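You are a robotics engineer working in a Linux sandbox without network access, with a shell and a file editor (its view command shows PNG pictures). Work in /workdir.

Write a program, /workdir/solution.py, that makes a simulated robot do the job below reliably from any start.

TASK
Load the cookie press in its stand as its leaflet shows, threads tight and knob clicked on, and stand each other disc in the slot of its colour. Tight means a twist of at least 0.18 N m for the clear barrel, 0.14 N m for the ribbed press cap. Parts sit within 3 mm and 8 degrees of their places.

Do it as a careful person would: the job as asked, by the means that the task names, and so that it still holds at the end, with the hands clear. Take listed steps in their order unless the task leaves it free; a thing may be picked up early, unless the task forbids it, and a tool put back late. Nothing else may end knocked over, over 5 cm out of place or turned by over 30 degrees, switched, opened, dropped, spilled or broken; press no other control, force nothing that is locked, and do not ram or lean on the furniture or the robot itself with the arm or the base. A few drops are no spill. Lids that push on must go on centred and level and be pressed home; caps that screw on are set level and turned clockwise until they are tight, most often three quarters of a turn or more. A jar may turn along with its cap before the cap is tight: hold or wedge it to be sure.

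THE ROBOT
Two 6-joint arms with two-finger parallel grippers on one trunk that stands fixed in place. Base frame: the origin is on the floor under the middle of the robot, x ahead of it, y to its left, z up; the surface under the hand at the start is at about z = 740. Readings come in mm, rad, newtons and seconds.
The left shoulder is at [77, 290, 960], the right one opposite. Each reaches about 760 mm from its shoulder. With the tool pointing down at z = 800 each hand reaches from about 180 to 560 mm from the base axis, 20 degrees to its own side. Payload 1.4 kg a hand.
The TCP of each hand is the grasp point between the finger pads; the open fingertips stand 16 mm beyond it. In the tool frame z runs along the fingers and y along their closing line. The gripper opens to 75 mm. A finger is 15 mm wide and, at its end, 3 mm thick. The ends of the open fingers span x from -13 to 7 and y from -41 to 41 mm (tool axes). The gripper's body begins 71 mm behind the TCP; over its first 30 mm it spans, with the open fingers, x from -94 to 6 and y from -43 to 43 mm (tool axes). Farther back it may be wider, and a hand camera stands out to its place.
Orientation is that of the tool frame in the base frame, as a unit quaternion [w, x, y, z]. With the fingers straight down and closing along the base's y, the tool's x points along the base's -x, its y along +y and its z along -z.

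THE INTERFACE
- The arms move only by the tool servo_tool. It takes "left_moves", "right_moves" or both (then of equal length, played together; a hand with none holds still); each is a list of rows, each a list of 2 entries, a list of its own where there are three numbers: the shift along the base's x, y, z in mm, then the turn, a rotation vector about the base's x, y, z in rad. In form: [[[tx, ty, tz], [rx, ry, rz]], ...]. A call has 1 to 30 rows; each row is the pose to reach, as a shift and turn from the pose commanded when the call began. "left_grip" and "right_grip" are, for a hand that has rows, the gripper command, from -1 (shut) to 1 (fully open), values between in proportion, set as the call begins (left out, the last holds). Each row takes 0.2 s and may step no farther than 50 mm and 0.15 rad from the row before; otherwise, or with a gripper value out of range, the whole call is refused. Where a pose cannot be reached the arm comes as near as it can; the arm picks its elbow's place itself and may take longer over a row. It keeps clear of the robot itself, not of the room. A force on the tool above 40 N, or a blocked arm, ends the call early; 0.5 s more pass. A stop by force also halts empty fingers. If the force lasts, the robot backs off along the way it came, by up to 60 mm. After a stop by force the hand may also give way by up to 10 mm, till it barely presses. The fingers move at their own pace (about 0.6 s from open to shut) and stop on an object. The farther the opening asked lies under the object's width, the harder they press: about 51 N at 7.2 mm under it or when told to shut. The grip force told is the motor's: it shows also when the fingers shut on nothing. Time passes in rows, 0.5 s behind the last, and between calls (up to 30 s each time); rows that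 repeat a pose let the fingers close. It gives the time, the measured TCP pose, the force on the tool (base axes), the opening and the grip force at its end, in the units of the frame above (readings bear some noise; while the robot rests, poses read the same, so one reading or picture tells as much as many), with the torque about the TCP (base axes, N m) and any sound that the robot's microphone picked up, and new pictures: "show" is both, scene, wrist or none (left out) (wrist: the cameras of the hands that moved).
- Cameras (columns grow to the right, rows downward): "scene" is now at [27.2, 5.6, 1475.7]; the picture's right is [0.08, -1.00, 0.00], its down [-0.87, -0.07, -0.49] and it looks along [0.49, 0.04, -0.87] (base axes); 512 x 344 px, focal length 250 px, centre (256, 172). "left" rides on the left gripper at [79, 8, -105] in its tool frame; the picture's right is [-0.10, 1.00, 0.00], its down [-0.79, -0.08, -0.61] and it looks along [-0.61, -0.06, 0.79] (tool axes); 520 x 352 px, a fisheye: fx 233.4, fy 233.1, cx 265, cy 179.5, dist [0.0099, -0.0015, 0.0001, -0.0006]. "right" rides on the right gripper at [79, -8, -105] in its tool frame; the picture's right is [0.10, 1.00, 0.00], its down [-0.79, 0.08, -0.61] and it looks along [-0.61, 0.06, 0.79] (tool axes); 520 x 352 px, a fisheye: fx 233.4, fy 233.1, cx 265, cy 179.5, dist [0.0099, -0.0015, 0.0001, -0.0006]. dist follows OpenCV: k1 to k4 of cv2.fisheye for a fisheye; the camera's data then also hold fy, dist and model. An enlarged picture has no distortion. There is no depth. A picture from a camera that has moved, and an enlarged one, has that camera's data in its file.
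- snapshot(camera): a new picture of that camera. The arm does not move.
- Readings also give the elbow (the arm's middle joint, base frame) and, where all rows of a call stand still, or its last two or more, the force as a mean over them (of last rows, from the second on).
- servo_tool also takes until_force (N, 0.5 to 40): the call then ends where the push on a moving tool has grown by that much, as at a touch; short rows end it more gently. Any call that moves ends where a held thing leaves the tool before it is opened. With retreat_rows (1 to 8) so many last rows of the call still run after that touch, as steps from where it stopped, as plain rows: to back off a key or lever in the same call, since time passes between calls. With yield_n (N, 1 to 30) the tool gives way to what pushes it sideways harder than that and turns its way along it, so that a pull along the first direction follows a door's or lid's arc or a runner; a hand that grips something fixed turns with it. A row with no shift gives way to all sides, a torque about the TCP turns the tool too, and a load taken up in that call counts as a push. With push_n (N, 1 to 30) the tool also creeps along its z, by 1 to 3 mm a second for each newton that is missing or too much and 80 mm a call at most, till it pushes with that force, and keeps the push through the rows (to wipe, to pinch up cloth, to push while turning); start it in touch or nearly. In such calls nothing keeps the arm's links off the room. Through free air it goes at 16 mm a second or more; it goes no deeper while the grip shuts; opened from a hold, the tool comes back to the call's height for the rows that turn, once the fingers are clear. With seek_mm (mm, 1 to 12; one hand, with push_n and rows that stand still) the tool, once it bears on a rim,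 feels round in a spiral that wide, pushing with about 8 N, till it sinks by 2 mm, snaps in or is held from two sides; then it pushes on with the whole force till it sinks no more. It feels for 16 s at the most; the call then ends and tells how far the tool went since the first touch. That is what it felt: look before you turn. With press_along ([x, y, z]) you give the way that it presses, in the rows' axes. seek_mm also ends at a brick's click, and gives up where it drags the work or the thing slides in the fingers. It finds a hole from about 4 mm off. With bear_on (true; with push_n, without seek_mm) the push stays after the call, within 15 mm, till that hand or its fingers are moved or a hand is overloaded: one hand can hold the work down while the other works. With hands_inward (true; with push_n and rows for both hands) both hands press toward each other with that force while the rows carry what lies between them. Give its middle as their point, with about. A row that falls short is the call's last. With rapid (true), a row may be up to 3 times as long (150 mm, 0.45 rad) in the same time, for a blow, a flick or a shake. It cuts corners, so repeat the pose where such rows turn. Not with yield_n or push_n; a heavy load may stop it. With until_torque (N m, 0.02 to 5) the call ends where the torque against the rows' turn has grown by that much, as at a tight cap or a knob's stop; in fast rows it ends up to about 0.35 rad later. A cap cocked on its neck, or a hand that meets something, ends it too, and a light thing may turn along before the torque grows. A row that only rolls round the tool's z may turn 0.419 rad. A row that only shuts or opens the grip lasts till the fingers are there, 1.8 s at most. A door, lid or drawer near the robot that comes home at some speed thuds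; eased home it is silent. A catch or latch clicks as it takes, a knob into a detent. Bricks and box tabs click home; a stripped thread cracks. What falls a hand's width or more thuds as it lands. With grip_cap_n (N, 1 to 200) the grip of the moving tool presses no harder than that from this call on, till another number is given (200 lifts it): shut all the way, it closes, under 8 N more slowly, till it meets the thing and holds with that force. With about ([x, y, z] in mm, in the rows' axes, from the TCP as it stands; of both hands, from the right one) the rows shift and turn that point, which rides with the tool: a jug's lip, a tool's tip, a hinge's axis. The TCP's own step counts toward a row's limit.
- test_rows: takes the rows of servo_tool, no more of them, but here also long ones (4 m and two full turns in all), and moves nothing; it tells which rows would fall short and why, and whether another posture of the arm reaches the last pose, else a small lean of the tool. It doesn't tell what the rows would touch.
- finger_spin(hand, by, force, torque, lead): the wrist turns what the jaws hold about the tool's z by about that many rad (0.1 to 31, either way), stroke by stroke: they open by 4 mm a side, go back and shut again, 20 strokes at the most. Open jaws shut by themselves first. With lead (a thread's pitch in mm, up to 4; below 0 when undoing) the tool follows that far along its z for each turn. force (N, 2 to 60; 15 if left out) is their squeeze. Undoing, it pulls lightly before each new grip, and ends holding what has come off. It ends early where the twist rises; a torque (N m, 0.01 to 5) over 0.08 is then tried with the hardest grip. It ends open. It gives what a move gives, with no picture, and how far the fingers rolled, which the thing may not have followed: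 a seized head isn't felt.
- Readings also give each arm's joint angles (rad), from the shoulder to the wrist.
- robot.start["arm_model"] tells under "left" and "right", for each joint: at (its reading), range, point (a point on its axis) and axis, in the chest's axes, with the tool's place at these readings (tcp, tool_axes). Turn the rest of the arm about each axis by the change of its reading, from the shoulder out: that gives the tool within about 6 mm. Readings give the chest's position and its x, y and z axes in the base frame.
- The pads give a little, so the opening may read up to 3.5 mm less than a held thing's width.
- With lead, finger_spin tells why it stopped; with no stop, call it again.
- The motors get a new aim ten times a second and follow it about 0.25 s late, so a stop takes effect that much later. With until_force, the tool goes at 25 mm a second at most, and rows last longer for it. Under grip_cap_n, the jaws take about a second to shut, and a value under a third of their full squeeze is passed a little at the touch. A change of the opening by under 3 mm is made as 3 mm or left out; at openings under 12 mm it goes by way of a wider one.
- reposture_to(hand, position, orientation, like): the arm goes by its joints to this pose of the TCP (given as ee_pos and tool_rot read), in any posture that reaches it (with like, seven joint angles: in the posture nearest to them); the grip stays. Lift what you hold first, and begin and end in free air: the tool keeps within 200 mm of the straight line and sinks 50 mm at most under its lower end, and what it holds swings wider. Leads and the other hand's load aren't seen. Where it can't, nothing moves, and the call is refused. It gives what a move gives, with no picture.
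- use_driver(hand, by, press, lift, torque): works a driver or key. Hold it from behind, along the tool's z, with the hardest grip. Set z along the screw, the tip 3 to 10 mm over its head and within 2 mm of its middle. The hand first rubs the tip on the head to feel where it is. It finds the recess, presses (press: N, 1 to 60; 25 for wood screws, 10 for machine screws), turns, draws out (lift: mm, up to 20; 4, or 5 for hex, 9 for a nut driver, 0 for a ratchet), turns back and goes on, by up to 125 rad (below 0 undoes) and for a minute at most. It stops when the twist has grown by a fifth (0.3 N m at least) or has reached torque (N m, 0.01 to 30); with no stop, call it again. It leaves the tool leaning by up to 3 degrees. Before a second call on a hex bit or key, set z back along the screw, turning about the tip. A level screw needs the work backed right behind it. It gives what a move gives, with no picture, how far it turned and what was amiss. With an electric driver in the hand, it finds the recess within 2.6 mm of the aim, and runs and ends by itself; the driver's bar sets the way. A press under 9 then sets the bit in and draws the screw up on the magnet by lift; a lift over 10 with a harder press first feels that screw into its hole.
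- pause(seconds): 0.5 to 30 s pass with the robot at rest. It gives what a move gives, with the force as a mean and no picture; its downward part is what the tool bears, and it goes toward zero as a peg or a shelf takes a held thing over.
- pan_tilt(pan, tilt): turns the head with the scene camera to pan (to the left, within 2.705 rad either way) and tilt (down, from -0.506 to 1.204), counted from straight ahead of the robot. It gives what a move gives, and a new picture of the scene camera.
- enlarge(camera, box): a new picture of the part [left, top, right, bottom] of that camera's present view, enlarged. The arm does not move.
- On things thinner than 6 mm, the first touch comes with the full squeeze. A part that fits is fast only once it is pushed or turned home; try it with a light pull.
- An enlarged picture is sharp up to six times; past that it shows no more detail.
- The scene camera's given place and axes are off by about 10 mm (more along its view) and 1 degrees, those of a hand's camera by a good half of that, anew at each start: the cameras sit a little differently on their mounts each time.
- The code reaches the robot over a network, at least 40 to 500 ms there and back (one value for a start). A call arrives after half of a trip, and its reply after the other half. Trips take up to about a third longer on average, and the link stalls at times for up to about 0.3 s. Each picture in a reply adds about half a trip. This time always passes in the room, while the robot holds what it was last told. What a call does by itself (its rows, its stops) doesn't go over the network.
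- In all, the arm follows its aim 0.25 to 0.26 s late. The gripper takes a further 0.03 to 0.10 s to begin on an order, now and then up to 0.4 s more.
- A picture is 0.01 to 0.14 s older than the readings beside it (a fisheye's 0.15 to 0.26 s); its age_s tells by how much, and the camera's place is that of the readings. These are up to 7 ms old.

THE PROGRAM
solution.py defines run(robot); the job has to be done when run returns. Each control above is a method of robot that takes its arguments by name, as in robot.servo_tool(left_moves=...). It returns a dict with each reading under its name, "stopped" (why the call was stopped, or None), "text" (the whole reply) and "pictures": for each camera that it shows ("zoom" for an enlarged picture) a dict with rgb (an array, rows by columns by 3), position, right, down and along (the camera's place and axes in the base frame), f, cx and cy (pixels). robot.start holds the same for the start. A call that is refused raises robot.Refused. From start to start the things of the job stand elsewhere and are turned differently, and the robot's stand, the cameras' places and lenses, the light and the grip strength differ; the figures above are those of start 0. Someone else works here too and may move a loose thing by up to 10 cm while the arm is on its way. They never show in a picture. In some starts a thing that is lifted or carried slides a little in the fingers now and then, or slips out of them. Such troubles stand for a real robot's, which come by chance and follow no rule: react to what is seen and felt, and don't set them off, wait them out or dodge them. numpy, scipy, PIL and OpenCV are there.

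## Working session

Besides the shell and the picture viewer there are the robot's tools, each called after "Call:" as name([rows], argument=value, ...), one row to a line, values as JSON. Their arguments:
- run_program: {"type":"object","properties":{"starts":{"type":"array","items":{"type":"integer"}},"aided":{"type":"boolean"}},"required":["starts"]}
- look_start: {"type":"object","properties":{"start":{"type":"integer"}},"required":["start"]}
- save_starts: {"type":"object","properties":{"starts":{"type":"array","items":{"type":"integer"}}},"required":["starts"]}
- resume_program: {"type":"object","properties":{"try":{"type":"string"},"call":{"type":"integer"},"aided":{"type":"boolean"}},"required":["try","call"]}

Start 0 reads:
time_s: 0.0
left_ee_pos: [307.7, 130.1, 962.8]
left_tool_rot: [0.005, 0.001, 1.0, -0.011]
left_force: [0.3, -0.7, -0.4]
left_wrist_torque: [-0.03, -0.02, -0.03]
left_width: 74.9
left_grasp_force: 0.0
left_joint angles: [0.52, 0.232, 0.0, 1.63, 1.258, 1.557, 0.518]
left_elbow: [130.0, 259.9, 1217.1]
right_ee_pos: [286.2, -172.2, 1013.5]
right_tool_rot: [0.002, -0.001, 1.0, 0.007]
right_force: [0.3, -0.5, -0.1]
right_wrist_torque: [0.01, -0.02, 0.0]
right_width: 74.9
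right_grasp_force: 0.1
right_joint angles: [0.436, 0.099, 0.0, 1.588, 1.445, 1.56, 0.435]
right_elbow: [101.9, -281.0, 1223.0]
chest position: [0.0, 0.2, 960.0]
chest axes: [[1.0, 0.0, 0.0], [0.0, 1.0, 0.0], [0.0, 0.0, 1.0]]
head pan, tilt: [0.077, 1.058]
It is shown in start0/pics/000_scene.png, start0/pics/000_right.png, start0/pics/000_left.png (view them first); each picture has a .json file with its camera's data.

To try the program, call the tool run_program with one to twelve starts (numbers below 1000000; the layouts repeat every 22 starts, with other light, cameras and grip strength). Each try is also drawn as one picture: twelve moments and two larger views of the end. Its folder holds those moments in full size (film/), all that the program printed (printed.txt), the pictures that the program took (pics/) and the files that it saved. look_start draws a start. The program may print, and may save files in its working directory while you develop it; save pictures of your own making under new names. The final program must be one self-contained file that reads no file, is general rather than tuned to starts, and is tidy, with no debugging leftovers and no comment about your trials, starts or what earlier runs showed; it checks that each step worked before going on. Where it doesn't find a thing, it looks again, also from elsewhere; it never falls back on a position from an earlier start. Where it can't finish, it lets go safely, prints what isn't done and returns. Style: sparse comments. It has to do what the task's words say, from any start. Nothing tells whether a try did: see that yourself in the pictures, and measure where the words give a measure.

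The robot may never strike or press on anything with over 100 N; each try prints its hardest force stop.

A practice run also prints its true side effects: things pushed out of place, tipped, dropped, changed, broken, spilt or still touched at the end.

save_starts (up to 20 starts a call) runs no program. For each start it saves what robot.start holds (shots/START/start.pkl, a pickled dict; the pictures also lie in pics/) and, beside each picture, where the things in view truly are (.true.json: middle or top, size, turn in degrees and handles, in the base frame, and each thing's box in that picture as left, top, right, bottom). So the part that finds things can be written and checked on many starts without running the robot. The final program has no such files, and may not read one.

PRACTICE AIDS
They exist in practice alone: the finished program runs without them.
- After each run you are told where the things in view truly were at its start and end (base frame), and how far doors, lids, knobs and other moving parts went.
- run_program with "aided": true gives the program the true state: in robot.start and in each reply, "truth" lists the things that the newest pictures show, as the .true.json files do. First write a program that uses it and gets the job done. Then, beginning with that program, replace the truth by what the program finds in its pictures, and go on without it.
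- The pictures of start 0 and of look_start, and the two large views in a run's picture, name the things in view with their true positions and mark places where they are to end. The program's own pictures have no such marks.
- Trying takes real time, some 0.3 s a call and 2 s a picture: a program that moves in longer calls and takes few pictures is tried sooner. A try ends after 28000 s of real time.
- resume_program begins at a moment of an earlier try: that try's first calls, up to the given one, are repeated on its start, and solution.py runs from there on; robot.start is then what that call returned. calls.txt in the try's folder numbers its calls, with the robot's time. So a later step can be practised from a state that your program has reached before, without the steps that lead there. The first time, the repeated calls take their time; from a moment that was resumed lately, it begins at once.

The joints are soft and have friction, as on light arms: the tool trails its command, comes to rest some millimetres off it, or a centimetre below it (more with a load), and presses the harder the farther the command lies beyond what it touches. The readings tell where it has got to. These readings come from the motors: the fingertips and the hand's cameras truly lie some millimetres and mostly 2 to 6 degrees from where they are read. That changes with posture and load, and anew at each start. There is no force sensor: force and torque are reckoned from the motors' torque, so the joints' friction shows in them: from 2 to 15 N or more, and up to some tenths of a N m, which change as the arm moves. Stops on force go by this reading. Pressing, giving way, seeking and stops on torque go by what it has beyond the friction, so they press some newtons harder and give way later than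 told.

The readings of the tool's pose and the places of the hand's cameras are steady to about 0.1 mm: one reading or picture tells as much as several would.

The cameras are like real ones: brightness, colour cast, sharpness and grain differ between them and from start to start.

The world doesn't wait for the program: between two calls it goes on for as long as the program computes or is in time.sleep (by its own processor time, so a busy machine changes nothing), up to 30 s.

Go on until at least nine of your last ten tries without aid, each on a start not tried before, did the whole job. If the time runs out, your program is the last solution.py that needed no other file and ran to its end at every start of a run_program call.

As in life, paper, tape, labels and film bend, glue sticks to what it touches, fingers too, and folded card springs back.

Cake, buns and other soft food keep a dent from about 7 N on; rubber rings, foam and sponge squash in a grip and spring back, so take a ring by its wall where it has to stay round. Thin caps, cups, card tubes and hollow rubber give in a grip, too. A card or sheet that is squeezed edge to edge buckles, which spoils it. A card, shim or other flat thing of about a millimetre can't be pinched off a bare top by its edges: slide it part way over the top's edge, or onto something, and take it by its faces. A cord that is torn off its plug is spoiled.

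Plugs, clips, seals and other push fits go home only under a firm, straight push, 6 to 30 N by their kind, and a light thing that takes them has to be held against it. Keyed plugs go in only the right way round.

```bash
cd /workdir; ls -laR . | head -50; cat start0/pics/*.json; nproc; free -g; python3 -V; pip list 2>/dev/null
```

```text
.:
total 16
drwxr-xr-x  4 agent agent 4096 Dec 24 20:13 .
drwxr-xr-x 22 root  root  4096 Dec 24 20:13 ..
drwxr-xr-x  2 agent agent 4096 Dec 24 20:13 pics
drwxr-xr-x  3 agent agent 4096 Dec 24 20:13 start0

./pics:
total 8
drwxr-xr-x 2 agent agent 4096 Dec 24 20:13 .
drwxr-xr-x 4 agent agent 4096 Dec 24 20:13 ..

./start0:
total 12
drwxr-xr-x 3 agent agent 4096 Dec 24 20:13 .
drwxr-xr-x 4 agent agent 4096 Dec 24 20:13 ..
drwxr-xr-x 2 agent agent 4096 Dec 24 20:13 pics

./start0/pics:
total 916
drwxr-xr-x 2 agent agent   4096 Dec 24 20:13 .
drwxr-xr-x 3 agent agent   4096 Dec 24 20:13 ..
-rw-r--r-- 1 agent agent    274 Jan  1  1970 000_left.json
-rw-r--r-- 1 agent agent 291235 Jan  1  1970 000_left.png
-rw-r--r-- 1 agent agent    272 Jan  1  1970 000_right.json
-rw-r--r-- 1 agent agent 302107 Jan  1  1970 000_right.png
-rw-r--r-- 1 agent agent    191 Jan  1  1970 000_scene.json
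-rw-r--r-- 1 agent agent 317976 Jan  1  1970 000_scene.png
{"position": [227.7, 140.3, 1067.0], "right": [0.0996, 0.9948, -0.0212], "down": [0.7808, -0.065, 0.6213], "along": [0.6167, -0.0785, -0.7833], "f": 233.4, "cx": 265.0, "cy": 179.5, "fy": 233.1, "dist": [0.0099, -0.0015, 0.0001, -0.0006], "model": "fisheye", "age_s": 0.223}{"position": [206.0, -182.4, 1118.0], "right": [-0.0996, 0.995, 0.013], "down": [0.7844, 0.0705, 0.6163], "along": [0.6122, 0.0717, -0.7875], "f": 233.4, "cx": 265.0, "cy": 179.5, "fy": 233.1, "dist": [0.0099, -0.0015, 0.0001, -0.0006], "model": "fisheye", "age_s": 0.188}{"position": [27.2, 5.6, 1475.7], "right": [0.0769, -0.997, 0.0], "down": [-0.8682, -0.067, -0.4916], "along": [0.4902, 0.0378, -0.8708], "f": 249.7, "cx": 256.0, "cy": 172.0, "age_s": 0.032}2
               total        used        free      shared  buff/cache   available
Mem:               3           0           3           0           0           3
Swap:              0           0           0
Python 3.13.15
```

View /workdir/start0/pics/000_scene.png

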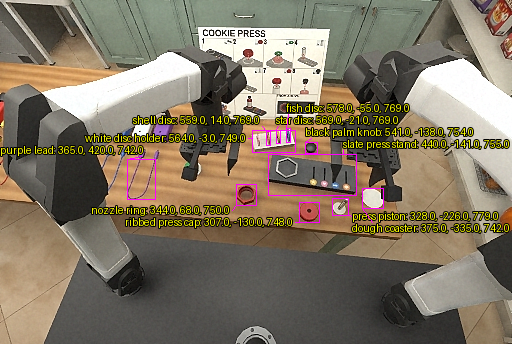

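View /workdir/start0/pics/000_right.png

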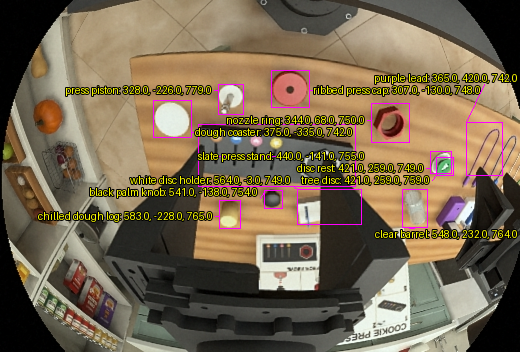

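View /workdir/start0/pics/000_left.png

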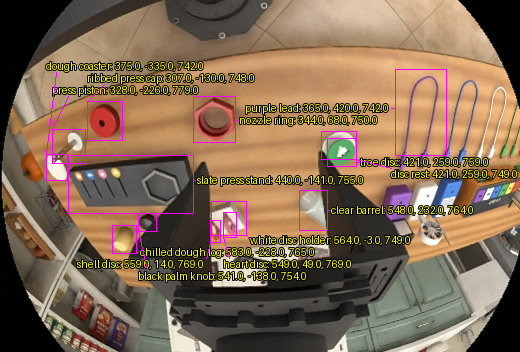

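Call:
save_starts(starts=[0,1,2,3,4,5,6,7,8,9,10])

```text
shots/0: start.pkl, pics/000_scene.true.json, pics/000_right.true.json, pics/000_left.true.json
shots/1: start.pkl, pics/000_scene.true.json, pics/000_right.true.json, pics/000_left.true.json
shots/2: start.pkl, pics/000_scene.true.json, pics/000_right.true.json, pics/000_left.true.json
shots/3: start.pkl, pics/000_scene.true.json, pics/000_right.true.json, pics/000_left.true.json
shots/4: start.pkl, pics/000_scene.true.json, pics/000_right.true.json, pics/000_left.true.json
shots/5: start.pkl, pics/000_scene.true.json, pics/000_right.true.json, pics/000_left.true.json
shots/6: start.pkl, pics/000_scene.true.json, pics/000_right.true.json, pics/000_left.true.json
shots/7: start.pkl, pics/000_scene.true.json, pics/000_right.true.json, pics/000_left.true.json
shots/8: start.pkl, pics/000_scene.true.json, pics/000_right.true.json, pics/000_left.true.json
shots/9: start.pkl, pics/000_scene.true.json, pics/000_right.true.json, pics/000_left.true.json
shots/10: start.pkl, pics/000_scene.true.json, pics/000_right.true.json, pics/000_left.true.json
```

Call:
look_start(start=1)

```text
time_s: 0.0
left_ee_pos: [316.6, 113.1, 962.6]
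left_tool_rot: [0.007, 0.0, 1.0, 0.001]
left_force: [-0.2, 1.2, 0.4]
left_wrist_torque: [0.01, -0.01, 0.0]
left_width: 74.9
left_grasp_force: 0.0
left_joint angles: [0.56, 0.305, 0.0, 1.538, 1.288, 1.58, 0.56]
left_elbow: [143.9, 246.9, 1212.2]
right_ee_pos: [262.9, -467.0, 999.8]
right_tool_rot: [0.002, 0.003, 1.0, -0.003]
right_force: [0.2, -0.3, -0.4]
right_wrist_torque: [0.01, 0.03, 0.01]
right_width: 74.9
right_grasp_force: 0.0
right_joint angles: [-0.595, 0.096, 0.0, 1.646, 1.393, 1.573, -0.588]
right_elbow: [96.9, -325.0, 1223.0]
chest position: [0.0, 0.1, 959.9]
chest axes: [[1.0, 0.0, 0.0], [0.0, 1.0, 0.0], [0.0, 0.0, 1.0]]
head pan, tilt: [-0.199, 1.04]
pictures: runs/002_start1/pics/000_scene.png, runs/002_start1/pics/000_right.png, runs/002_start1/pics/000_left.png
```

```bash
cd /workdir; ls -R shots/0 runs; python3 -c "
import pickle,json
s=pickle.load(open('shots/0/start.pkl','rb'))
for k,v in s.items():
    if k=='pictures':
        for c,p in v.items(): print(c,{a:(b if a!='rgb' else b.shape) for a,b in p.items()})
    else: print(k,':',v)
for c in ['scene','left','right']:
    print(c); 
    t=json.load(open(f'shots/0/pics/000_{c}.true.json'))
    for x in t: print(x)
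"; python3 -c "import numpy,scipy,cv2,PIL;print(numpy.__version__,scipy.__version__,cv2.__version__,PIL.__version__)"; python3 -c "import matplotlib, sklearn"; python3 -c "import torch"
```

```text
runs:
002_start1

runs/002_start1:
pics

runs/002_start1/pics:
000_left.json
000_left.png
000_right.json
000_right.png
000_scene.json
000_scene.png

shots/0:
pics
start.pkl

shots/0/pics:
000_left.json
000_left.png
000_left.true.json
000_right.json
000_right.png
000_right.true.json
000_scene.json
000_scene.png
000_scene.true.json
stopped : None
text : time_s: 0.0
left_ee_pos: [307.7, 130.1, 962.8]
left_tool_rot: [0.005, 0.001, 1.0, -0.011]
left_force: [0.3, -0.7, -0.4]
left_wrist_torque: [-0.03, -0.02, -0.03]
left_width: 74.9
left_grasp_force: 0.0
left_joint angles: [0.52, 0.232, 0.0, 1.63, 1.258, 1.557, 0.518]
left_elbow: [130.0, 259.9, 1217.1]
right_ee_pos: [286.2, -172.2, 1013.5]
right_tool_rot: [0.002, -0.001, 1.0, 0.007]
right_force: [0.3, -0.5, -0.1]
right_wrist_torque: [0.01, -0.02, 0.0]
right_width: 74.9
right_grasp_force: 0.1
right_joint angles: [0.436, 0.099, 0.0, 1.588, 1.445, 1.56, 0.435]
right_elbow: [101.9, -281.0, 1223.0]
chest position: [0.0, 0.2, 960.0]
chest axes: [[1.0, 0.0, 0.0], [0.0, 1.0, 0.0], [0.0, 0.0, 1.0]]
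head pan, tilt: [0.077, 1.058]
time_s : 0.0
left_ee_pos : [307.7, 130.1, 962.8]
left_tool_rot : [0.005, 0.001, 1.0, -0.011]
left_force : [0.3, -0.7, -0.4]
left_wrist_torque : [-0.03, -0.02, -0.03]
left_width : 74.9
left_grasp_force : 0.0
left_joint angles : [0.52, 0.232, 0.0, 1.63, 1.258, 1.557, 0.518]
left_elbow : [130.0, 259.9, 1217.1]
right_ee_pos : [286.2, -172.2, 1013.5]
right_tool_rot : [0.002, -0.001, 1.0, 0.007]
right_force : [0.3, -0.5, -0.1]
right_wrist_torque : [0.01, -0.02, 0.0]
right_width : 74.9
right_grasp_force : 0.1
right_joint angles : [0.436, 0.099, 0.0, 1.588, 1.445, 1.56, 0.435]
right_elbow : [101.9, -281.0, 1223.0]
chest position : [0.0, 0.2, 960.0]
chest axes : [[1.0, 0.0, 0.0], [0.0, 1.0, 0.0], [0.0, 0.0, 1.0]]
head pan, tilt : [0.077, 1.058]
scene {'position': array([  27.2,    5.6, 1475.7]), 'right': array([ 0.0769, -0.997 ,  0.    ]), 'down': array([-0.8682, -0.067 , -0.4916]), 'along': array([ 0.4902,  0.0378, -0.8708]), 'f': 249.7, 'cx': 256.0, 'cy': 172.0, 'age_s': 0.032, 'rgb': (344, 512, 3)}
right {'position': array([ 206. , -182.4, 1118. ]), 'right': array([-0.0996,  0.995 ,  0.013 ]), 'down': array([0.7844, 0.0705, 0.6163]), 'along': array([ 0.6122,  0.0717, -0.7875]), 'f': 233.4, 'cx': 265.0, 'cy': 179.5, 'fy': 233.1, 'dist': array([ 0.0099, -0.0015,  0.0001, -0.0006]), 'model': 'fisheye', 'age_s': 0.188, 'rgb': (352, 520, 3)}
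left {'position': array([ 227.7,  140.3, 1067. ]), 'right': array([ 0.0996,  0.9948, -0.0212]), 'down': array([ 0.7808, -0.065 ,  0.6213]), 'along': array([ 0.6167, -0.0785, -0.7833]), 'f': 233.4, 'cx': 265.0, 'cy': 179.5, 'fy': 233.1, 'dist': array([ 0.0099, -0.0015,  0.0001, -0.0006]), 'model': 'fisheye', 'age_s': 0.223, 'rgb': (352, 520, 3)}
arm_model : {'left': {'at': [0.52028, 0.233, 0.0, 1.63066, 1.25856, 1.55736, 0.51784], 'range': [[-2.58309, 3.01942], [-1.53589, 2.05949], [0.0, 0.0], [0.03491, 3.05433], [-1.53589, 1.53589], [0.03491, 3.10669], [-2.05949, 2.05949]], 'point': [[60.0, 300.0, -40.9], [77.3, 290.0, 0.0], [77.3, 290.0, 0.0], [130.2, 259.7, 256.9], [348.8, 134.5, 243.6], [384.3, 114.2, 170.4], [350.4, 133.1, 134.3]], 'axis': [[0.0, 0.0, -1.0], [0.4971, 0.8677, 0.0], [0.0, 0.0, 0.0], [0.4971, 0.8677, 0.0], [0.4971, 0.8677, 0.0], [0.8675, -0.497, 0.0194], [-0.0102, 0.0213, 0.9997]], 'slides': [False, False, False, False, False, False, False], 'tcp': [307.7, 130.4, 2.9], 'tool_axes': [[-0.9999, 0.0025, -0.0102], [0.0027, 0.9998, -0.0212], [0.0102, -0.0213, -0.9997]]}, 'right': {'at': [0.43616, 0.09879, 0.0, 1.5879, 1.44443, 1.55963, 0.43459], 'range': [[-2.58309, 3.01942], [-1.53589, 2.05949], [0.0, 0.0], [0.03491, 3.05433], [-1.53589, 1.53589], [0.03491, 3.10669], [-2.05949, 2.05949]], 'point': [[60.0, -300.0, -40.9], [78.1, -291.5, 0.0], [78.1, -291.5, 0.0], [101.7, -280.5, 262.7], [328.6, -174.8, 294.0], [365.1, -157.8, 220.4], [329.5, -174.0, 184.7]], 'axis': [[0.0, 0.0, 1.0], [-0.4224, 0.9064, 0.0], [0.0, 0.0, 0.0], [-0.4224, 0.9064, 0.0], [-0.4224, 0.9064, 0.0], [-0.9063, -0.4224, -0.0105], [0.0048, 0.0146, -0.9999]], 'slides': [False, False, False, False, False, False, False], 'tcp': [286.1, -172.1, 53.5], 'tool_axes': [[-1.0, -0.0016, -0.0048], [-0.0016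, 0.9999, 0.0146], [0.0048, 0.0146, -0.9999]]}}
scene
time_s
things
left
time_s
things
right
time_s
things
2.3.5 1.16.1 4.12.0 12.3.0Traceback (most recent call last):
  File "<string>", line 1, in <module>
    import matplotlib, sklearn
ModuleNotFoundError: No module named 'matplotlib'
Traceback (most recent call last):
  File "<string>", line 1, in <module>
    import torch
ModuleNotFoundError: No module named 'torch'
```

View /workdir/runs/002_start1/pics/000_scene.png

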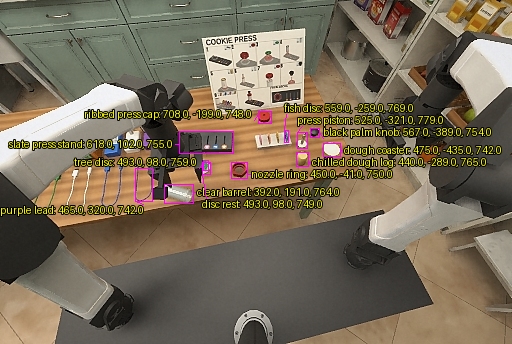

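```bash
cd /workdir; python3 -c "
import json
for s in [0,1]:
  seen={}
  for c in ['scene','left','right']:
    t=json.load(open(f'shots/{s}/pics/000_{c}.true.json'))
    for x in t['things']:
        if x['name'] not in seen: seen[x['name']]=x; print(c,x)
"
cat > solution.py <<'E'
import numpy as np
def run(robot):
    r=robot.enlarge(camera="scene",box=[190,20,340,120])
    print(r['text'])
    r=robot.enlarge(camera="scene",box=[195,30,270,80])
    r=robot.enlarge(camera="scene",box=[260,30,335,80])
    r=robot.enlarge(camera="scene",box=[195,70,270,120])
    r=robot.enlarge(camera="scene",box=[260,70,335,120])
    r=robot.enlarge(camera="scene",box=[230,120,380,220])
    print({k:(v if k!='rgb' else v.shape) for k,v in r['pictures']['zoom'].items()})
E
```

```text
scene {'name': 'slate press stand', 'centre': [440.0, -141.0, 755.0], 'size': [280.0, 96.0, 30.0], 'yaw': -94.0, 'tilt': 0, 'foot_top_z': [740.0, 770.0], 'box': [268, 154, 356, 195]}
scene {'name': 'nozzle ring', 'centre': [344.0, 68.0, 750.0], 'size': [57.0, 65.0, 21.0], 'yaw': 84.0, 'tilt': 0, 'foot_top_z': [740.0, 761.0], 'box': [236, 184, 256, 205]}
scene {'name': 'tree disc', 'centre': [421.0, 259.0, 759.0], 'size': [48.0, 48.0, 3.0], 'yaw': -122.0, 'tilt': 0, 'foot_top_z': [758.0, 761.0]}
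scene {'name': 'chilled dough log', 'centre': [583.0, -228.0, 765.0], 'size': [39.0, 39.0, 50.0], 'yaw': 139.0, 'tilt': 0, 'foot_top_z': [740.0, 790.0]}
scene {'name': 'press piston', 'centre': [328.0, -226.0, 779.0], 'size': [40.0, 40.0, 78.0], 'yaw': -128.0, 'tilt': 0, 'foot_top_z': [740.0, 818.0], 'box': [332, 198, 348, 215]}
scene {'name': 'star disc', 'centre': [569.0, -21.0, 769.0], 'size': [48.0, 48.0, 3.0], 'yaw': 16.0, 'tilt': 90, 'foot_top_z': [745.0, 793.0], 'box': [276, 130, 280, 143]}
scene {'name': 'heart disc', 'centre': [549.0, 49.0, 769.0], 'size': [48.0, 48.0, 3.0], 'yaw': 16.0, 'tilt': 90, 'foot_top_z': [745.0, 793.0]}
scene {'name': 'fish disc', 'centre': [578.0, -55.0, 769.0], 'size': [48.0, 48.0, 3.0], 'yaw': 16.0, 'tilt': 90, 'foot_top_z': [745.0, 793.0], 'box': [286, 128, 290, 142]}
scene {'name': 'shell disc', 'centre': [559.0, 14.0, 769.0], 'size': [48.0, 48.0, 3.0], 'yaw': 16.0, 'tilt': 90, 'foot_top_z': [745.0, 793.0], 'box': [266, 131, 270, 145]}
scene {'name': 'clear barrel', 'centre': [548.0, 232.0, 764.0], 'size': [48.0, 48.0, 95.0], 'yaw': 40.0, 'tilt': 90, 'foot_top_z': [740.0, 788.0]}
scene {'name': 'ribbed press cap', 'centre': [307.0, -130.0, 748.0], 'size': [58.0, 58.0, 17.0], 'yaw': 177.0, 'tilt': 0, 'foot_top_z': [740.0, 757.0], 'box': [299, 202, 319, 222]}
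scene {'name': 'black palm knob', 'centre': [541.0, -138.0, 754.0], 'size': [38.0, 38.0, 28.0], 'yaw': 88.0, 'tilt': 0, 'foot_top_z': [740.0, 768.0], 'box': [305, 142, 317, 153]}
scene {'name': 'disc rest', 'centre': [421.0, 259.0, 749.0], 'size': [60.0, 60.0, 18.0], 'yaw': 58.0, 'tilt': 0, 'foot_top_z': [740.0, 758.0]}
scene {'name': 'dough coaster', 'centre': [375.0, -335.0, 742.0], 'size': [68.0, 68.0, 4.0], 'yaw': 90.0, 'tilt': 0, 'foot_top_z': [740.0, 744.0], 'box': [362, 188, 383, 208]}
scene {'name': 'purple lead', 'centre': [365.0, 420.0, 742.0], 'corners': [[302.0, 439.0, 742.0], [308.0, 401.0, 742.0], [443.0, 394.0, 746.0], [443.0, 446.0, 745.0]], 'top_z': 746.0, 'box': [127, 159, 155, 199]}
scene {'name': 'white disc holder', 'centre': [564.0, -3.0, 749.0], 'size': [144.0, 64.0, 18.0], 'yaw': -74.0, 'tilt': 0, 'foot_top_z': [740.0, 758.0], 'box': [252, 130, 295, 152]}
scene {'name': 'slate press stand', 'centre': [618.0, 102.0, 755.0], 'size': [280.0, 96.0, 30.0], 'yaw': -101.0, 'tilt': 0, 'foot_top_z': [740.0, 770.0], 'box': [179, 131, 233, 153]}
scene {'name': 'nozzle ring', 'centre': [450.0, -41.0, 750.0], 'size': [57.0, 65.0, 21.0], 'yaw': -143.0, 'tilt': 0, 'foot_top_z': [740.0, 761.0], 'box': [231, 162, 247, 178]}
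scene {'name': 'tree disc', 'centre': [493.0, 98.0, 759.0], 'size': [48.0, 48.0, 3.0], 'yaw': -77.0, 'tilt': 0, 'foot_top_z': [758.0, 761.0], 'box': [203, 160, 208, 170]}
scene {'name': 'chilled dough log', 'centre': [440.0, -289.0, 765.0], 'size': [39.0, 39.0, 50.0], 'yaw': -23.0, 'tilt': 0, 'foot_top_z': [740.0, 790.0], 'box': [296, 152, 308, 166]}
scene {'name': 'press piston', 'centre': [525.0, -321.0, 779.0], 'size': [40.0, 40.0, 78.0], 'yaw': -174.0, 'tilt': 0, 'foot_top_z': [740.0, 818.0], 'box': [297, 132, 307, 148]}
scene {'name': 'star disc', 'centre': [561.0, -223.0, 769.0], 'size': [48.0, 48.0, 3.0], 'yaw': -3.0, 'tilt': 90, 'foot_top_z': [745.0, 793.0]}
scene {'name': 'heart disc', 'centre': [564.0, -151.0, 769.0], 'size': [48.0, 48.0, 3.0], 'yaw': -3.0, 'tilt': 90, 'foot_top_z': [745.0, 793.0]}
scene {'name': 'fish disc', 'centre': [559.0, -259.0, 769.0], 'size': [48.0, 48.0, 3.0], 'yaw': -3.0, 'tilt': 90, 'foot_top_z': [745.0, 793.0], 'box': [284, 130, 288, 142]}
scene {'name': 'shell disc', 'centre': [563.0, -187.0, 769.0], 'size': [48.0, 48.0, 3.0], 'yaw': -3.0, 'tilt': 90, 'foot_top_z': [745.0, 793.0]}
scene {'name': 'clear barrel', 'centre': [392.0, 191.0, 764.0], 'size': [48.0, 48.0, 95.0], 'yaw': -120.0, 'tilt': 90, 'foot_top_z': [740.0, 788.0], 'box': [164, 184, 193, 203]}
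scene {'name': 'ribbed press cap', 'centre': [708.0, -199.0, 748.0], 'size': [58.0, 58.0, 17.0], 'yaw': 1.0, 'tilt': 0, 'foot_top_z': [740.0, 757.0], 'box': [258, 111, 271, 123]}
scene {'name': 'black palm knob', 'centre': [567.0, -389.0, 754.0], 'size': [38.0, 38.0, 28.0], 'yaw': -61.0, 'tilt': 0, 'foot_top_z': [740.0, 768.0], 'box': [310, 128, 319, 137]}
scene {'name': 'disc rest', 'centre': [493.0, 98.0, 749.0], 'size': [60.0, 60.0, 18.0], 'yaw': 103.0, 'tilt': 0, 'foot_top_z': [740.0, 758.0], 'box': [202, 162, 210, 174]}
scene {'name': 'dough coaster', 'centre': [475.0, -435.0, 742.0], 'size': [68.0, 68.0, 4.0], 'yaw': 90.0, 'tilt': 0, 'foot_top_z': [740.0, 744.0], 'box': [323, 143, 340, 156]}
scene {'name': 'purple lead', 'centre': [465.0, 320.0, 742.0], 'corners': [[402.0, 339.0, 742.0], [408.0, 301.0, 742.0], [543.0, 294.0, 746.0], [543.0, 346.0, 745.0]], 'top_z': 746.0, 'box': [135, 168, 152, 201]}
scene {'name': 'purple round plug', 'centre': [563.0, 294.0, 746.0], 'size': [12.0, 12.0, 44.0], 'yaw': -90.0, 'tilt': 90, 'foot_top_z': [740.0, 752.0]}
```

Call:
run_program(starts=[0], aided=true)

```text
start 0: the program ran to its end; ended at 3 s after 6 calls; force stops 0; side effects: none; picture: runs/003_start0/film.png
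truly, at the start (base frame, mm): slate press stand middle [440.0, -141.0, 755.0], turned -94.0 degrees; nozzle ring middle [344.0, 68.0, 750.0], turned 84.0 degrees; tree disc middle [421.0, 259.0, 759.0], turned -122.0 degrees; chilled dough log middle [583.0, -228.0, 765.0], turned 139.0 degrees; press piston middle [328.0, -226.0, 779.0], turned -128.0 degrees; star disc middle [569.0, -21.0, 769.0], turned 16.0 degrees; heart disc middle [549.0, 49.0, 769.0], turned 16.0 degrees; fish disc middle [578.0, -55.0, 769.0], turned 16.0 degrees; shell disc middle [559.0, 14.0, 769.0], turned 16.0 degrees; clear barrel middle [548.0, 232.0, 764.0], turned 40.0 degrees; ribbed press cap middle [307.0, -130.0, 748.0], turned 177.0 degrees; black palm knob middle [541.0, -138.0, 754.0], turned 88.0 degrees; disc rest middle [421.0, 259.0, 749.0], turned 58.0 degrees; dough coaster middle [375.0, -335.0, 742.0], turned 90.0 degrees; purple lead middle [365.0, 420.0, 742.0]; white disc holder middle [564.0, -3.0, 749.0], turned -74.0 degrees
truly, at the end (base frame, mm): slate press stand middle [440.0, -141.0, 755.0], turned -94.0 degrees; nozzle ring middle [344.0, 68.0, 750.0], turned 84.0 degrees; tree disc middle [421.0, 259.0, 759.0], turned -122.0 degrees; chilled dough log middle [583.0, -228.0, 765.0], turned 139.0 degrees; press piston middle [328.0, -226.0, 779.0], turned -128.0 degrees; star disc middle [569.0, -21.0, 769.0], turned 16.0 degrees; heart disc middle [549.0, 49.0, 769.0], turned 16.0 degrees; fish disc middle [578.0, -55.0, 769.0], turned 16.0 degrees; shell disc middle [559.0, 14.0, 769.0], turned 16.0 degrees; clear barrel middle [548.0, 232.0, 764.0], turned 40.0 degrees; ribbed press cap middle [307.0, -130.0, 748.0], turned 177.0 degrees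; black palm knob middle [541.0, -138.0, 754.0], turned 88.0 degrees; disc rest middle [421.0, 259.0, 749.0], turned 58.0 degrees; dough coaster middle [375.0, -335.0, 742.0], turned 90.0 degrees; purple lead middle [365.0, 420.0, 742.0]; white disc holder middle [564.0, -3.0, 749.0], turned -74.0 degrees
3.41 times; it has an f, cx and cy of its own
{'position': array([  27.2,    5.6, 1475.7]), 'right': array([ 0.0769, -0.997 ,  0.    ]), 'down': array([-0.8682, -0.067 , -0.4916]), 'along': array([ 0.4902,  0.0378, -0.8708]), 'f': 852.3, 'cx': 88.7, 'cy': 178.8, 'age_s': 0.038, 'rgb': (344, 512, 3)}
```

Call:
save_starts(starts=[11,12,13,14,15,16,17,18,19,20,21])

```text
shots/11: start.pkl, pics/000_scene.true.json, pics/000_right.true.json, pics/000_left.true.json
shots/12: start.pkl, pics/000_scene.true.json, pics/000_right.true.json, pics/000_left.true.json
shots/13: start.pkl, pics/000_scene.true.json, pics/000_right.true.json, pics/000_left.true.json
shots/14: start.pkl, pics/000_scene.true.json, pics/000_right.true.json, pics/000_left.true.json
shots/15: start.pkl, pics/000_scene.true.json, pics/000_right.true.json, pics/000_left.true.json
shots/16: start.pkl, pics/000_scene.true.json, pics/000_right.true.json, pics/000_left.true.json
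shots/17: start.pkl, pics/000_scene.true.json, pics/000_right.true.json, pics/000_left.true.json
shots/18: start.pkl, pics/000_scene.true.json, pics/000_right.true.json, pics/000_left.true.json
shots/19: start.pkl, pics/000_scene.true.json, pics/000_right.true.json, pics/000_left.true.json
shots/20: start.pkl, pics/000_scene.true.json, pics/000_right.true.json, pics/000_left.true.json
shots/21: start.pkl, pics/000_scene.true.json, pics/000_right.true.json, pics/000_left.true.json
```

```bash
cd /workdir; ls -R runs/003_start0; cat runs/003_start0/calls.txt; python3 -c "
from PIL import Image
import glob
f=sorted(glob.glob('runs/003_start0/pics/*zoom*.png'));print(f)
im=Image.new('RGB',(1536,688*3//2))
for i,x in enumerate(f): im.paste(Image.open(x),((i%3)*512,(i//3)*344))
im.crop((0,0,1536,688)).save('/tmp/a.png')
"
```

```text
runs/003_start0:
calls.txt
film
film.png
pics
printed.txt
solution.py

runs/003_start0/film:
00_0s.png
01_0s.png
02_0s.png
03_0s.png
04_0s.png
05_0s.png
06_3s.png
07_3s.png
08_3s.png
09_3s.png
10_3s.png
11_3s.png

runs/003_start0/pics:
000_left.json
000_left.png
000_right.json
000_right.png
000_scene.json
000_scene.png
001_zoom.json
001_zoom.png
002_zoom.json
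002_zoom.png
003_zoom.json
003_zoom.png
004_zoom.json
004_zoom.png
005_zoom.json
005_zoom.png
006_zoom.json
006_zoom.png
1 0.2 s enlarge
2 0.6 s enlarge
3 1.0 s enlarge
4 1.5 s enlarge
5 1.9 s enlarge
6 2.4 s enlarge
['runs/003_start0/pics/001_zoom.png', 'runs/003_start0/pics/002_zoom.png', 'runs/003_start0/pics/003_zoom.png', 'runs/003_start0/pics/004_zoom.png', 'runs/003_start0/pics/005_zoom.png', 'runs/003_start0/pics/006_zoom.png']
```

View /tmp/a.png

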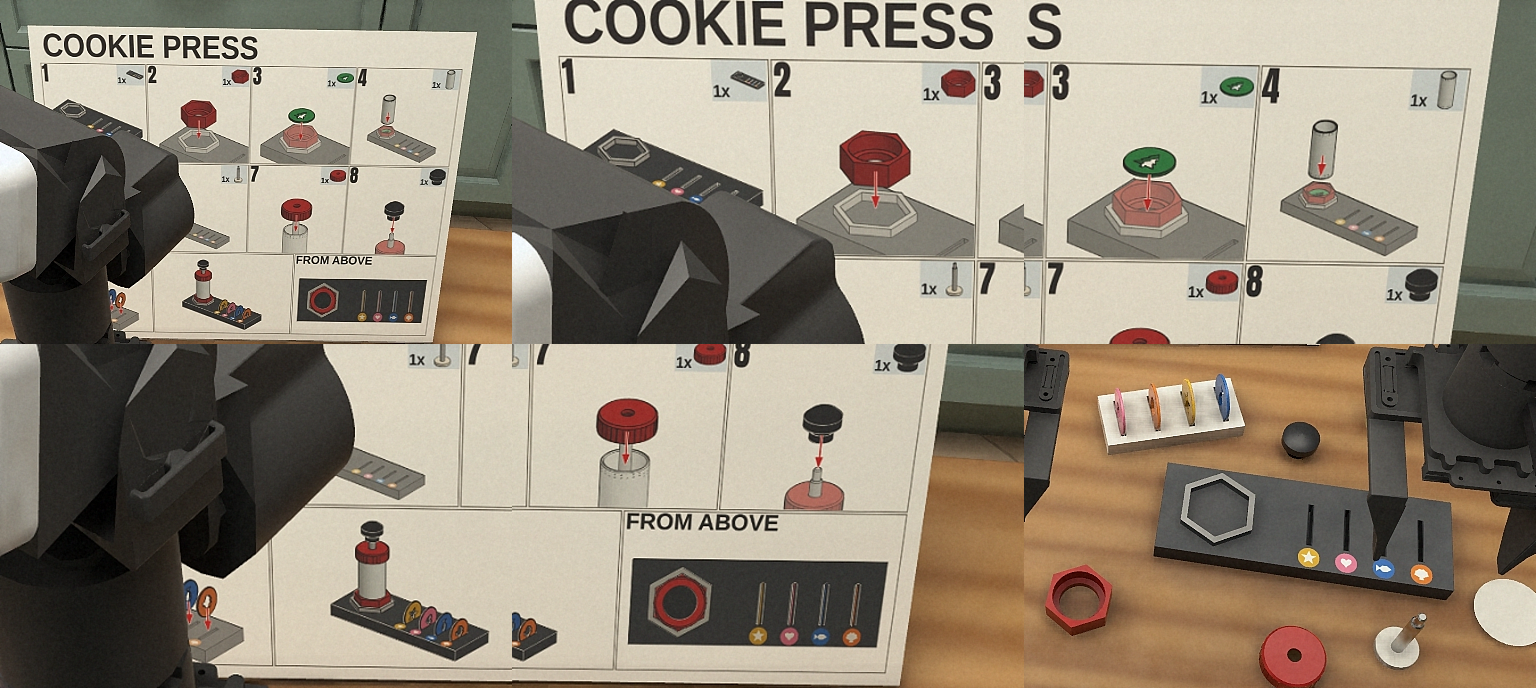

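View /workdir/runs/003_start0/film.png

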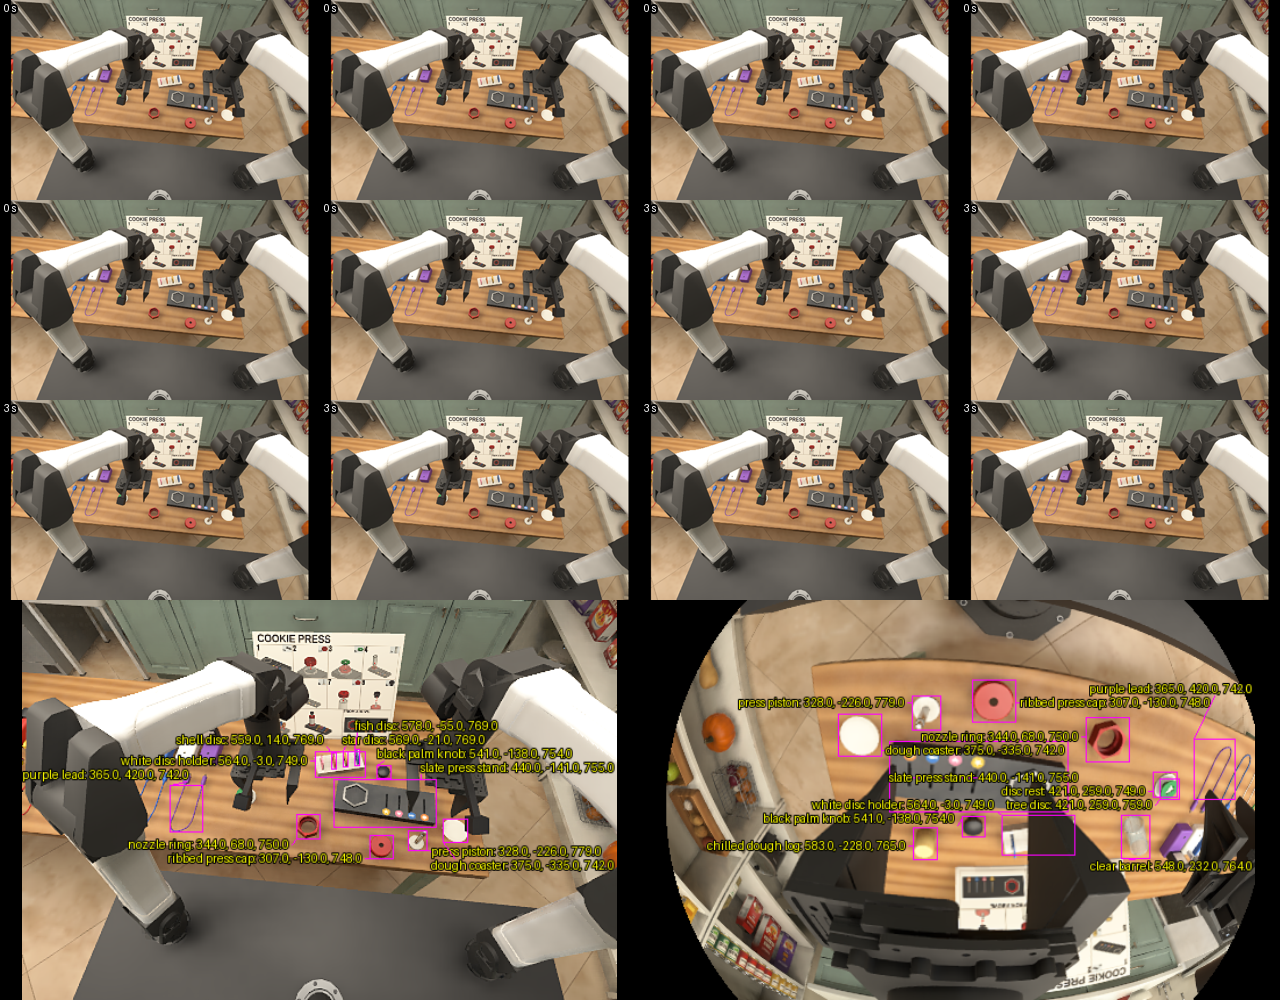

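```bash
cd /workdir; python3 -c "
import json,pickle
import numpy as np
names=['slate press stand','nozzle ring','tree disc','clear barrel','chilled dough log','press piston','ribbed press cap','black palm knob','white disc holder','dough coaster']
alln=set()
for s in range(22):
  seen={}
  for c in ['scene','left','right']:
    t=json.load(open(f'shots/{s}/pics/000_{c}.true.json'))
    for x in t['things']:
        seen[x['name']]=x; alln.add(x['name'])
  o=f'{s:2d} '
  for n in names:
    if n in seen:
        x=seen[n]; o+=f\"|{n.split()[-1][:4]} {x['centre'][0]:.0f},{x['centre'][1]:.0f},{x['centre'][2]:.0f} \"+(f\"y{x['yaw']:.0f}\" if n in('slate press stand','clear barrel','white disc holder') else '')+(' T' if x['tilt'] else '')
    else: o+='| -'+n
  print(o)
  d=sorted([(x['centre'][1],n[:-5],x['tilt']) for n,x in seen.items() if n.endswith(' disc')])
  print('     ',d, [ (n,x['size']) for n,x in seen.items() if n in ('clear barrel','chilled dough log','press piston','slate press stand')] if s<6 else '')
print(alln)
"
python3 -c "
from PIL import Image
for k in range(2):
  im=Image.new('RGB',(512*3,344*4))
  for i in range(12):
    s=k*12+i
    if s<22: im.paste(Image.open(f'/workdir/shots/{s}/pics/000_scene.png'),((i%3)*512,(i//3)*344))
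  im.save(f'/tmp/m{k}.png')
"
```

```text
 0 |stan 440,-141,755 y-94|ring 344,68,750 |disc 421,259,759 |barr 548,232,764 y40 T|log 583,-228,765 |pist 328,-226,779 |cap 307,-130,748 |knob 541,-138,754 |hold 564,-3,749 y-74|coas 375,-335,742 
      [(-55.0, 'fish', 90), (-21.0, 'star', 90), (14.0, 'shell', 90), (49.0, 'heart', 90), (259.0, 'tree', 0)] [('slate press stand', [280.0, 96.0, 30.0]), ('chilled dough log', [39.0, 39.0, 50.0]), ('press piston', [40.0, 40.0, 78.0]), ('clear barrel', [48.0, 48.0, 95.0])]
 1 |stan 618,102,755 y-101|ring 450,-41,750 |disc 493,98,759 |barr 392,191,764 y-120 T|log 440,-289,765 |pist 525,-321,779 |cap 708,-199,748 |knob 567,-389,754 | -white disc holder|coas 475,-435,742 
      [(-259.0, 'fish', 90), (-223.0, 'star', 90), (-187.0, 'shell', 90), (-151.0, 'heart', 90), (98.0, 'tree', 0)] [('slate press stand', [280.0, 96.0, 30.0]), ('chilled dough log', [39.0, 39.0, 50.0]), ('press piston', [40.0, 40.0, 78.0]), ('clear barrel', [48.0, 48.0, 95.0])]
 2 |stan 457,-82,755 y-92|ring 632,-14,750 |disc 419,124,759 |barr 507,128,764 y61 T|log 478,-300,765 |pist 324,-203,779 |cap 559,-388,748 |knob 382,-283,754 |hold 574,-148,749 y-91|coas 425,-385,742 
      [(-202.0, 'fish', 90), (-166.0, 'star', 90), (-130.0, 'shell', 90), (-94.0, 'heart', 90), (124.0, 'tree', 0)] [('slate press stand', [280.0, 96.0, 30.0]), ('chilled dough log', [39.0, 39.0, 50.0]), ('press piston', [40.0, 40.0, 78.0]), ('clear barrel', [48.0, 48.0, 95.0])]
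 3 |stan 459,58,755 y-100|ring 291,251,750 |disc 394,386,759 |barr 518,286,764 y176 T|log 488,-206,765 |pist 335,103,779 |cap 312,-11,748 |knob 380,-157,754 |hold 591,61,749 y-90|coas 375,-235,742 
      [(7.0, 'fish', 90), (115.0, 'heart', 90), (386.0, 'tree', 0)] [('slate press stand', [280.0, 96.0, 30.0]), ('chilled dough log', [39.0, 39.0, 50.0]), ('press piston', [40.0, 40.0, 78.0]), ('clear barrel', [48.0, 48.0, 95.0])]
 4 |stan 428,141,755 y-96|ring 547,339,750 |disc 298,457,759 |barr 423,359,764 y-77 T|log 591,-206,765 |pist 492,-167,779 |cap 297,101,748 |knob 407,-55,754 |hold 562,142,749 y-96|coas 325,-185,742 
      [(124.0, 'star', 90), (160.0, 'shell', 90), (196.0, 'heart', 90), (457.0, 'tree', 0)] [('slate press stand', [280.0, 96.0, 30.0]), ('chilled dough log', [39.0, 39.0, 50.0]), ('press piston', [40.0, 40.0, 78.0]), ('clear barrel', [48.0, 48.0, 95.0])]
 5 |stan 381,-48,755 y-91|ring 280,126,750 |disc 270,215,759 |barr 553,131,764 y-106 T|log 432,-299,765 |pist 253,-225,779 |cap 235,-43,748 |knob 252,-412,754 |hold 525,-79,749 y-78|coas 325,-385,742 
      [(-132.0, 'fish', 90), (-96.0, 'star', 90), (-61.0, 'shell', 90), (-26.0, 'heart', 90), (215.0, 'tree', 0)] [('slate press stand', [280.0, 96.0, 30.0]), ('chilled dough log', [39.0, 39.0, 50.0]), ('press piston', [40.0, 40.0, 78.0]), ('clear barrel', [48.0, 48.0, 95.0])]
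 6 |stan 448,-150,755 y-93|ring 324,-14,750 |disc 350,206,759 |barr 472,122,764 y169 T|log 320,-195,765 |pist 341,-303,779 |cap 477,-403,748 |knob 616,-412,754 |hold 579,-160,749 y-83|coas 375,-435,742 
      [(-214.0, 'fish', 90), (-178.0, 'star', 90), (-142.0, 'shell', 90), (-106.0, 'heart', 90), (206.0, 'tree', 0)] 
 7 |stan 399,39,755 y-87|ring 273,59,750 |disc 369,247,759 |barr 572,159,764 y86 T|log 396,-309,765 |pist 238,-211,779 |cap 432,-159,748 |knob 350,-186,754 |hold 519,-12,749 y-97|coas 325,-285,742 
      [(-66.0, 'fish', 90), (-30.0, 'star', 90), (6.0, 'shell', 90), (42.0, 'heart', 90), (247.0, 'tree', 0)] 
 8 |stan 402,-28,755 y92|ring 505,122,750 |disc 288,109,759 |barr 467,206,764 y-156 T|log 416,-438,765 |pist 331,-212,779 |cap 288,-82,748 |knob 497,-326,754 |hold 523,-33,749 y-90|coas 325,-385,742 
      [(-87.0, 'fish', 90), (-51.0, 'star', 90), (-15.0, 'shell', 90), (21.0, 'heart', 90), (109.0, 'tree', 0)] 
 9 |stan 457,56,755 y53|ring 515,260,750 |disc 425,320,759 |barr 338,333,764 y54 T|log 355,-310,765 |pist 467,-130,779 |cap 588,-275,748 |knob 634,-126,754 | -white disc holder|coas 425,-285,742 
      [(4.0, 'fish', 90), (40.0, 'star', 90), (76.0, 'shell', 90), (112.0, 'heart', 90), (320.0, 'tree', 0)] 
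10 |stan 410,39,755 y-91|ring 304,357,750 |disc 407,366,759 |barr 461,241,764 y160 T|log 588,-306,765 |pist 263,-206,779 |cap 276,-37,748 |knob 441,-179,754 |hold 532,32,749 y-84|coas 325,-285,742 
      [(-21.0, 'fish', 90), (14.0, 'star', 90), (50.0, 'shell', 90), (86.0, 'heart', 90), (366.0, 'tree', 0)] 
11 |stan 400,-14,755 y-135|ring 571,244,750 |disc 389,244,759 |barr 399,350,765 y-4 T|log 306,-340,765 |pist 360,-190,779 |cap 460,-227,748 |knob 551,-262,754 | -white disc holder|coas 375,-335,742 
      [(-48.0, 'fish', 90), (-12.0, 'star', 90), (24.0, 'shell', 90), (60.0, 'heart', 90), (244.0, 'tree', 0)] 
12 |stan 343,-40,755 y97|ring 536,163,750 |disc 367,222,759 |barr 604,39,764 y169 T|log 428,-226,765 |pist 587,-268,779 |cap 465,-147,748 |knob 305,-257,754 |hold 487,29,749 y-79|coas 375,-385,742 
      [(-24.0, 'fish', 90), (11.0, 'star', 90), (47.0, 'shell', 90), (82.0, 'heart', 90), (222.0, 'tree', 0)] 
13 |stan 421,-9,755 y-83|ring 285,311,750 |disc 274,199,759 |barr 438,252,764 y-16 T|log 466,-194,765 |pist 610,-347,779 |cap 267,-108,748 |knob 291,-193,754 | -white disc holder|coas 325,-335,742 
      [(-151.0, 'fish', 90), (-115.0, 'star', 90), (-79.0, 'shell', 90), (-43.0, 'heart', 90), (199.0, 'tree', 0)] 
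14 |stan 359,-54,755 y92|ring 647,366,750 |disc 389,336,759 |barr 395,177,764 y119 T|log 525,4,765 |pist 574,-219,779 |cap 608,-9,748 |knob 707,-280,754 |hold 527,139,749 y-119| -dough coaster
      [(92.0, 'fish', 90), (123.0, 'star', 90), (155.0, 'shell', 90), (186.0, 'heart', 90), (336.0, 'tree', 0)] 
15 |stan 405,15,755 y-90|ring 522,163,750 |disc 444,370,759 |barr 390,223,764 y174 T|log 457,-205,765 |pist 349,-212,779 |cap 285,96,748 |knob 608,-249,754 |hold 507,23,749 y-94|coas 325,-285,742 
      [(-31.0, 'fish', 90), (5.0, 'star', 90), (41.0, 'shell', 90), (77.0, 'heart', 90), (370.0, 'tree', 0)] 
16 |stan 418,-34,755 y-83|ring 572,207,750 |disc 325,281,759 |barr 470,287,764 y121 T|log 300,-304,765 |pist 583,-154,779 |cap 572,-293,748 |knob 453,-354,754 |hold 572,-20,749 y-58|coas 375,-335,742 
      [(-66.0, 'fish', 90), (-35.0, 'star', 90), (-5.0, 'shell', 90), (25.0, 'heart', 90), (281.0, 'tree', 0)] 
17 |stan 414,-34,755 y-80|ring 281,72,750 |disc 392,339,759 |barr 294,237,764 y-11 T|log 222,-254,765 |pist 294,-198,779 |cap 450,-246,748 |knob 297,-63,754 |hold 542,70,749 y-90|coas 325,-285,742 
      [(16.0, 'fish', 90), (52.0, 'star', 90), (88.0, 'shell', 90), (124.0, 'heart', 90), (339.0, 'tree', 0)] 
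18 |stan 427,-10,755 y-89|ring 315,97,750 |disc 331,281,759 |barr 516,272,764 y15 T|log 318,-231,765 |pist 599,-262,779 |cap 570,-184,748 |knob 424,-240,754 |hold 574,-38,749 y-69|coas 375,-335,742 
      [(-89.0, 'fish', 90), (-55.0, 'star', 90), (-21.0, 'shell', 90), (12.0, 'heart', 90), (281.0, 'tree', 0)] 
19 |stan 453,-152,755 y-100|ring 592,27,750 |disc 331,100,759 |barr 569,155,764 y88 T|log 317,-215,765 |pist 548,-342,779 |cap 530,-430,748 |knob 331,-279,754 |hold 598,-130,749 y-80|coas 375,-435,742 
      [(-183.0, 'fish', 90), (-148.0, 'star', 90), (-112.0, 'shell', 90), (-77.0, 'heart', 90), (100.0, 'tree', 0)] 
20 |stan 459,-78,755 y97|ring 317,167,750 |disc 363,307,759 |barr 577,228,764 y-100 T|log 417,-264,768  T|pist 330,-202,779 |cap 339,-21,748 |knob 467,-328,754 |hold 588,-37,749 y-84|coas 389,-296,742 
      [(-91.0, 'fish', 90), (-55.0, 'star', 90), (-19.0, 'shell', 90), (17.0, 'heart', 90), (307.0, 'tree', 0)] 
21 |stan 366,-14,755 y-89|ring 222,38,750 |disc 236,294,759 |barr 461,223,764 y-108 T|log 302,-203,765 |pist 329,192,779 |cap 215,-195,748 |knob 252,-87,754 |hold 479,-95,749 y-83|coas 275,-335,742 
      [(-148.0, 'fish', 90), (-113.0, 'star', 90), (-77.0, 'shell', 90), (-41.0, 'heart', 90), (294.0, 'tree', 0)] 
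{'slate press stand', 'ribbed press cap', 'dough coaster', 'shell disc', 'heart disc', 'purple lead', 'white disc holder', 'tree disc', 'clear barrel', 'chilled dough log', 'press piston', 'purple round plug', 'fish disc', 'nozzle ring', 'disc rest', 'cookie press leaflet', 'star disc', 'purple flat plug', 'black palm knob'}
```

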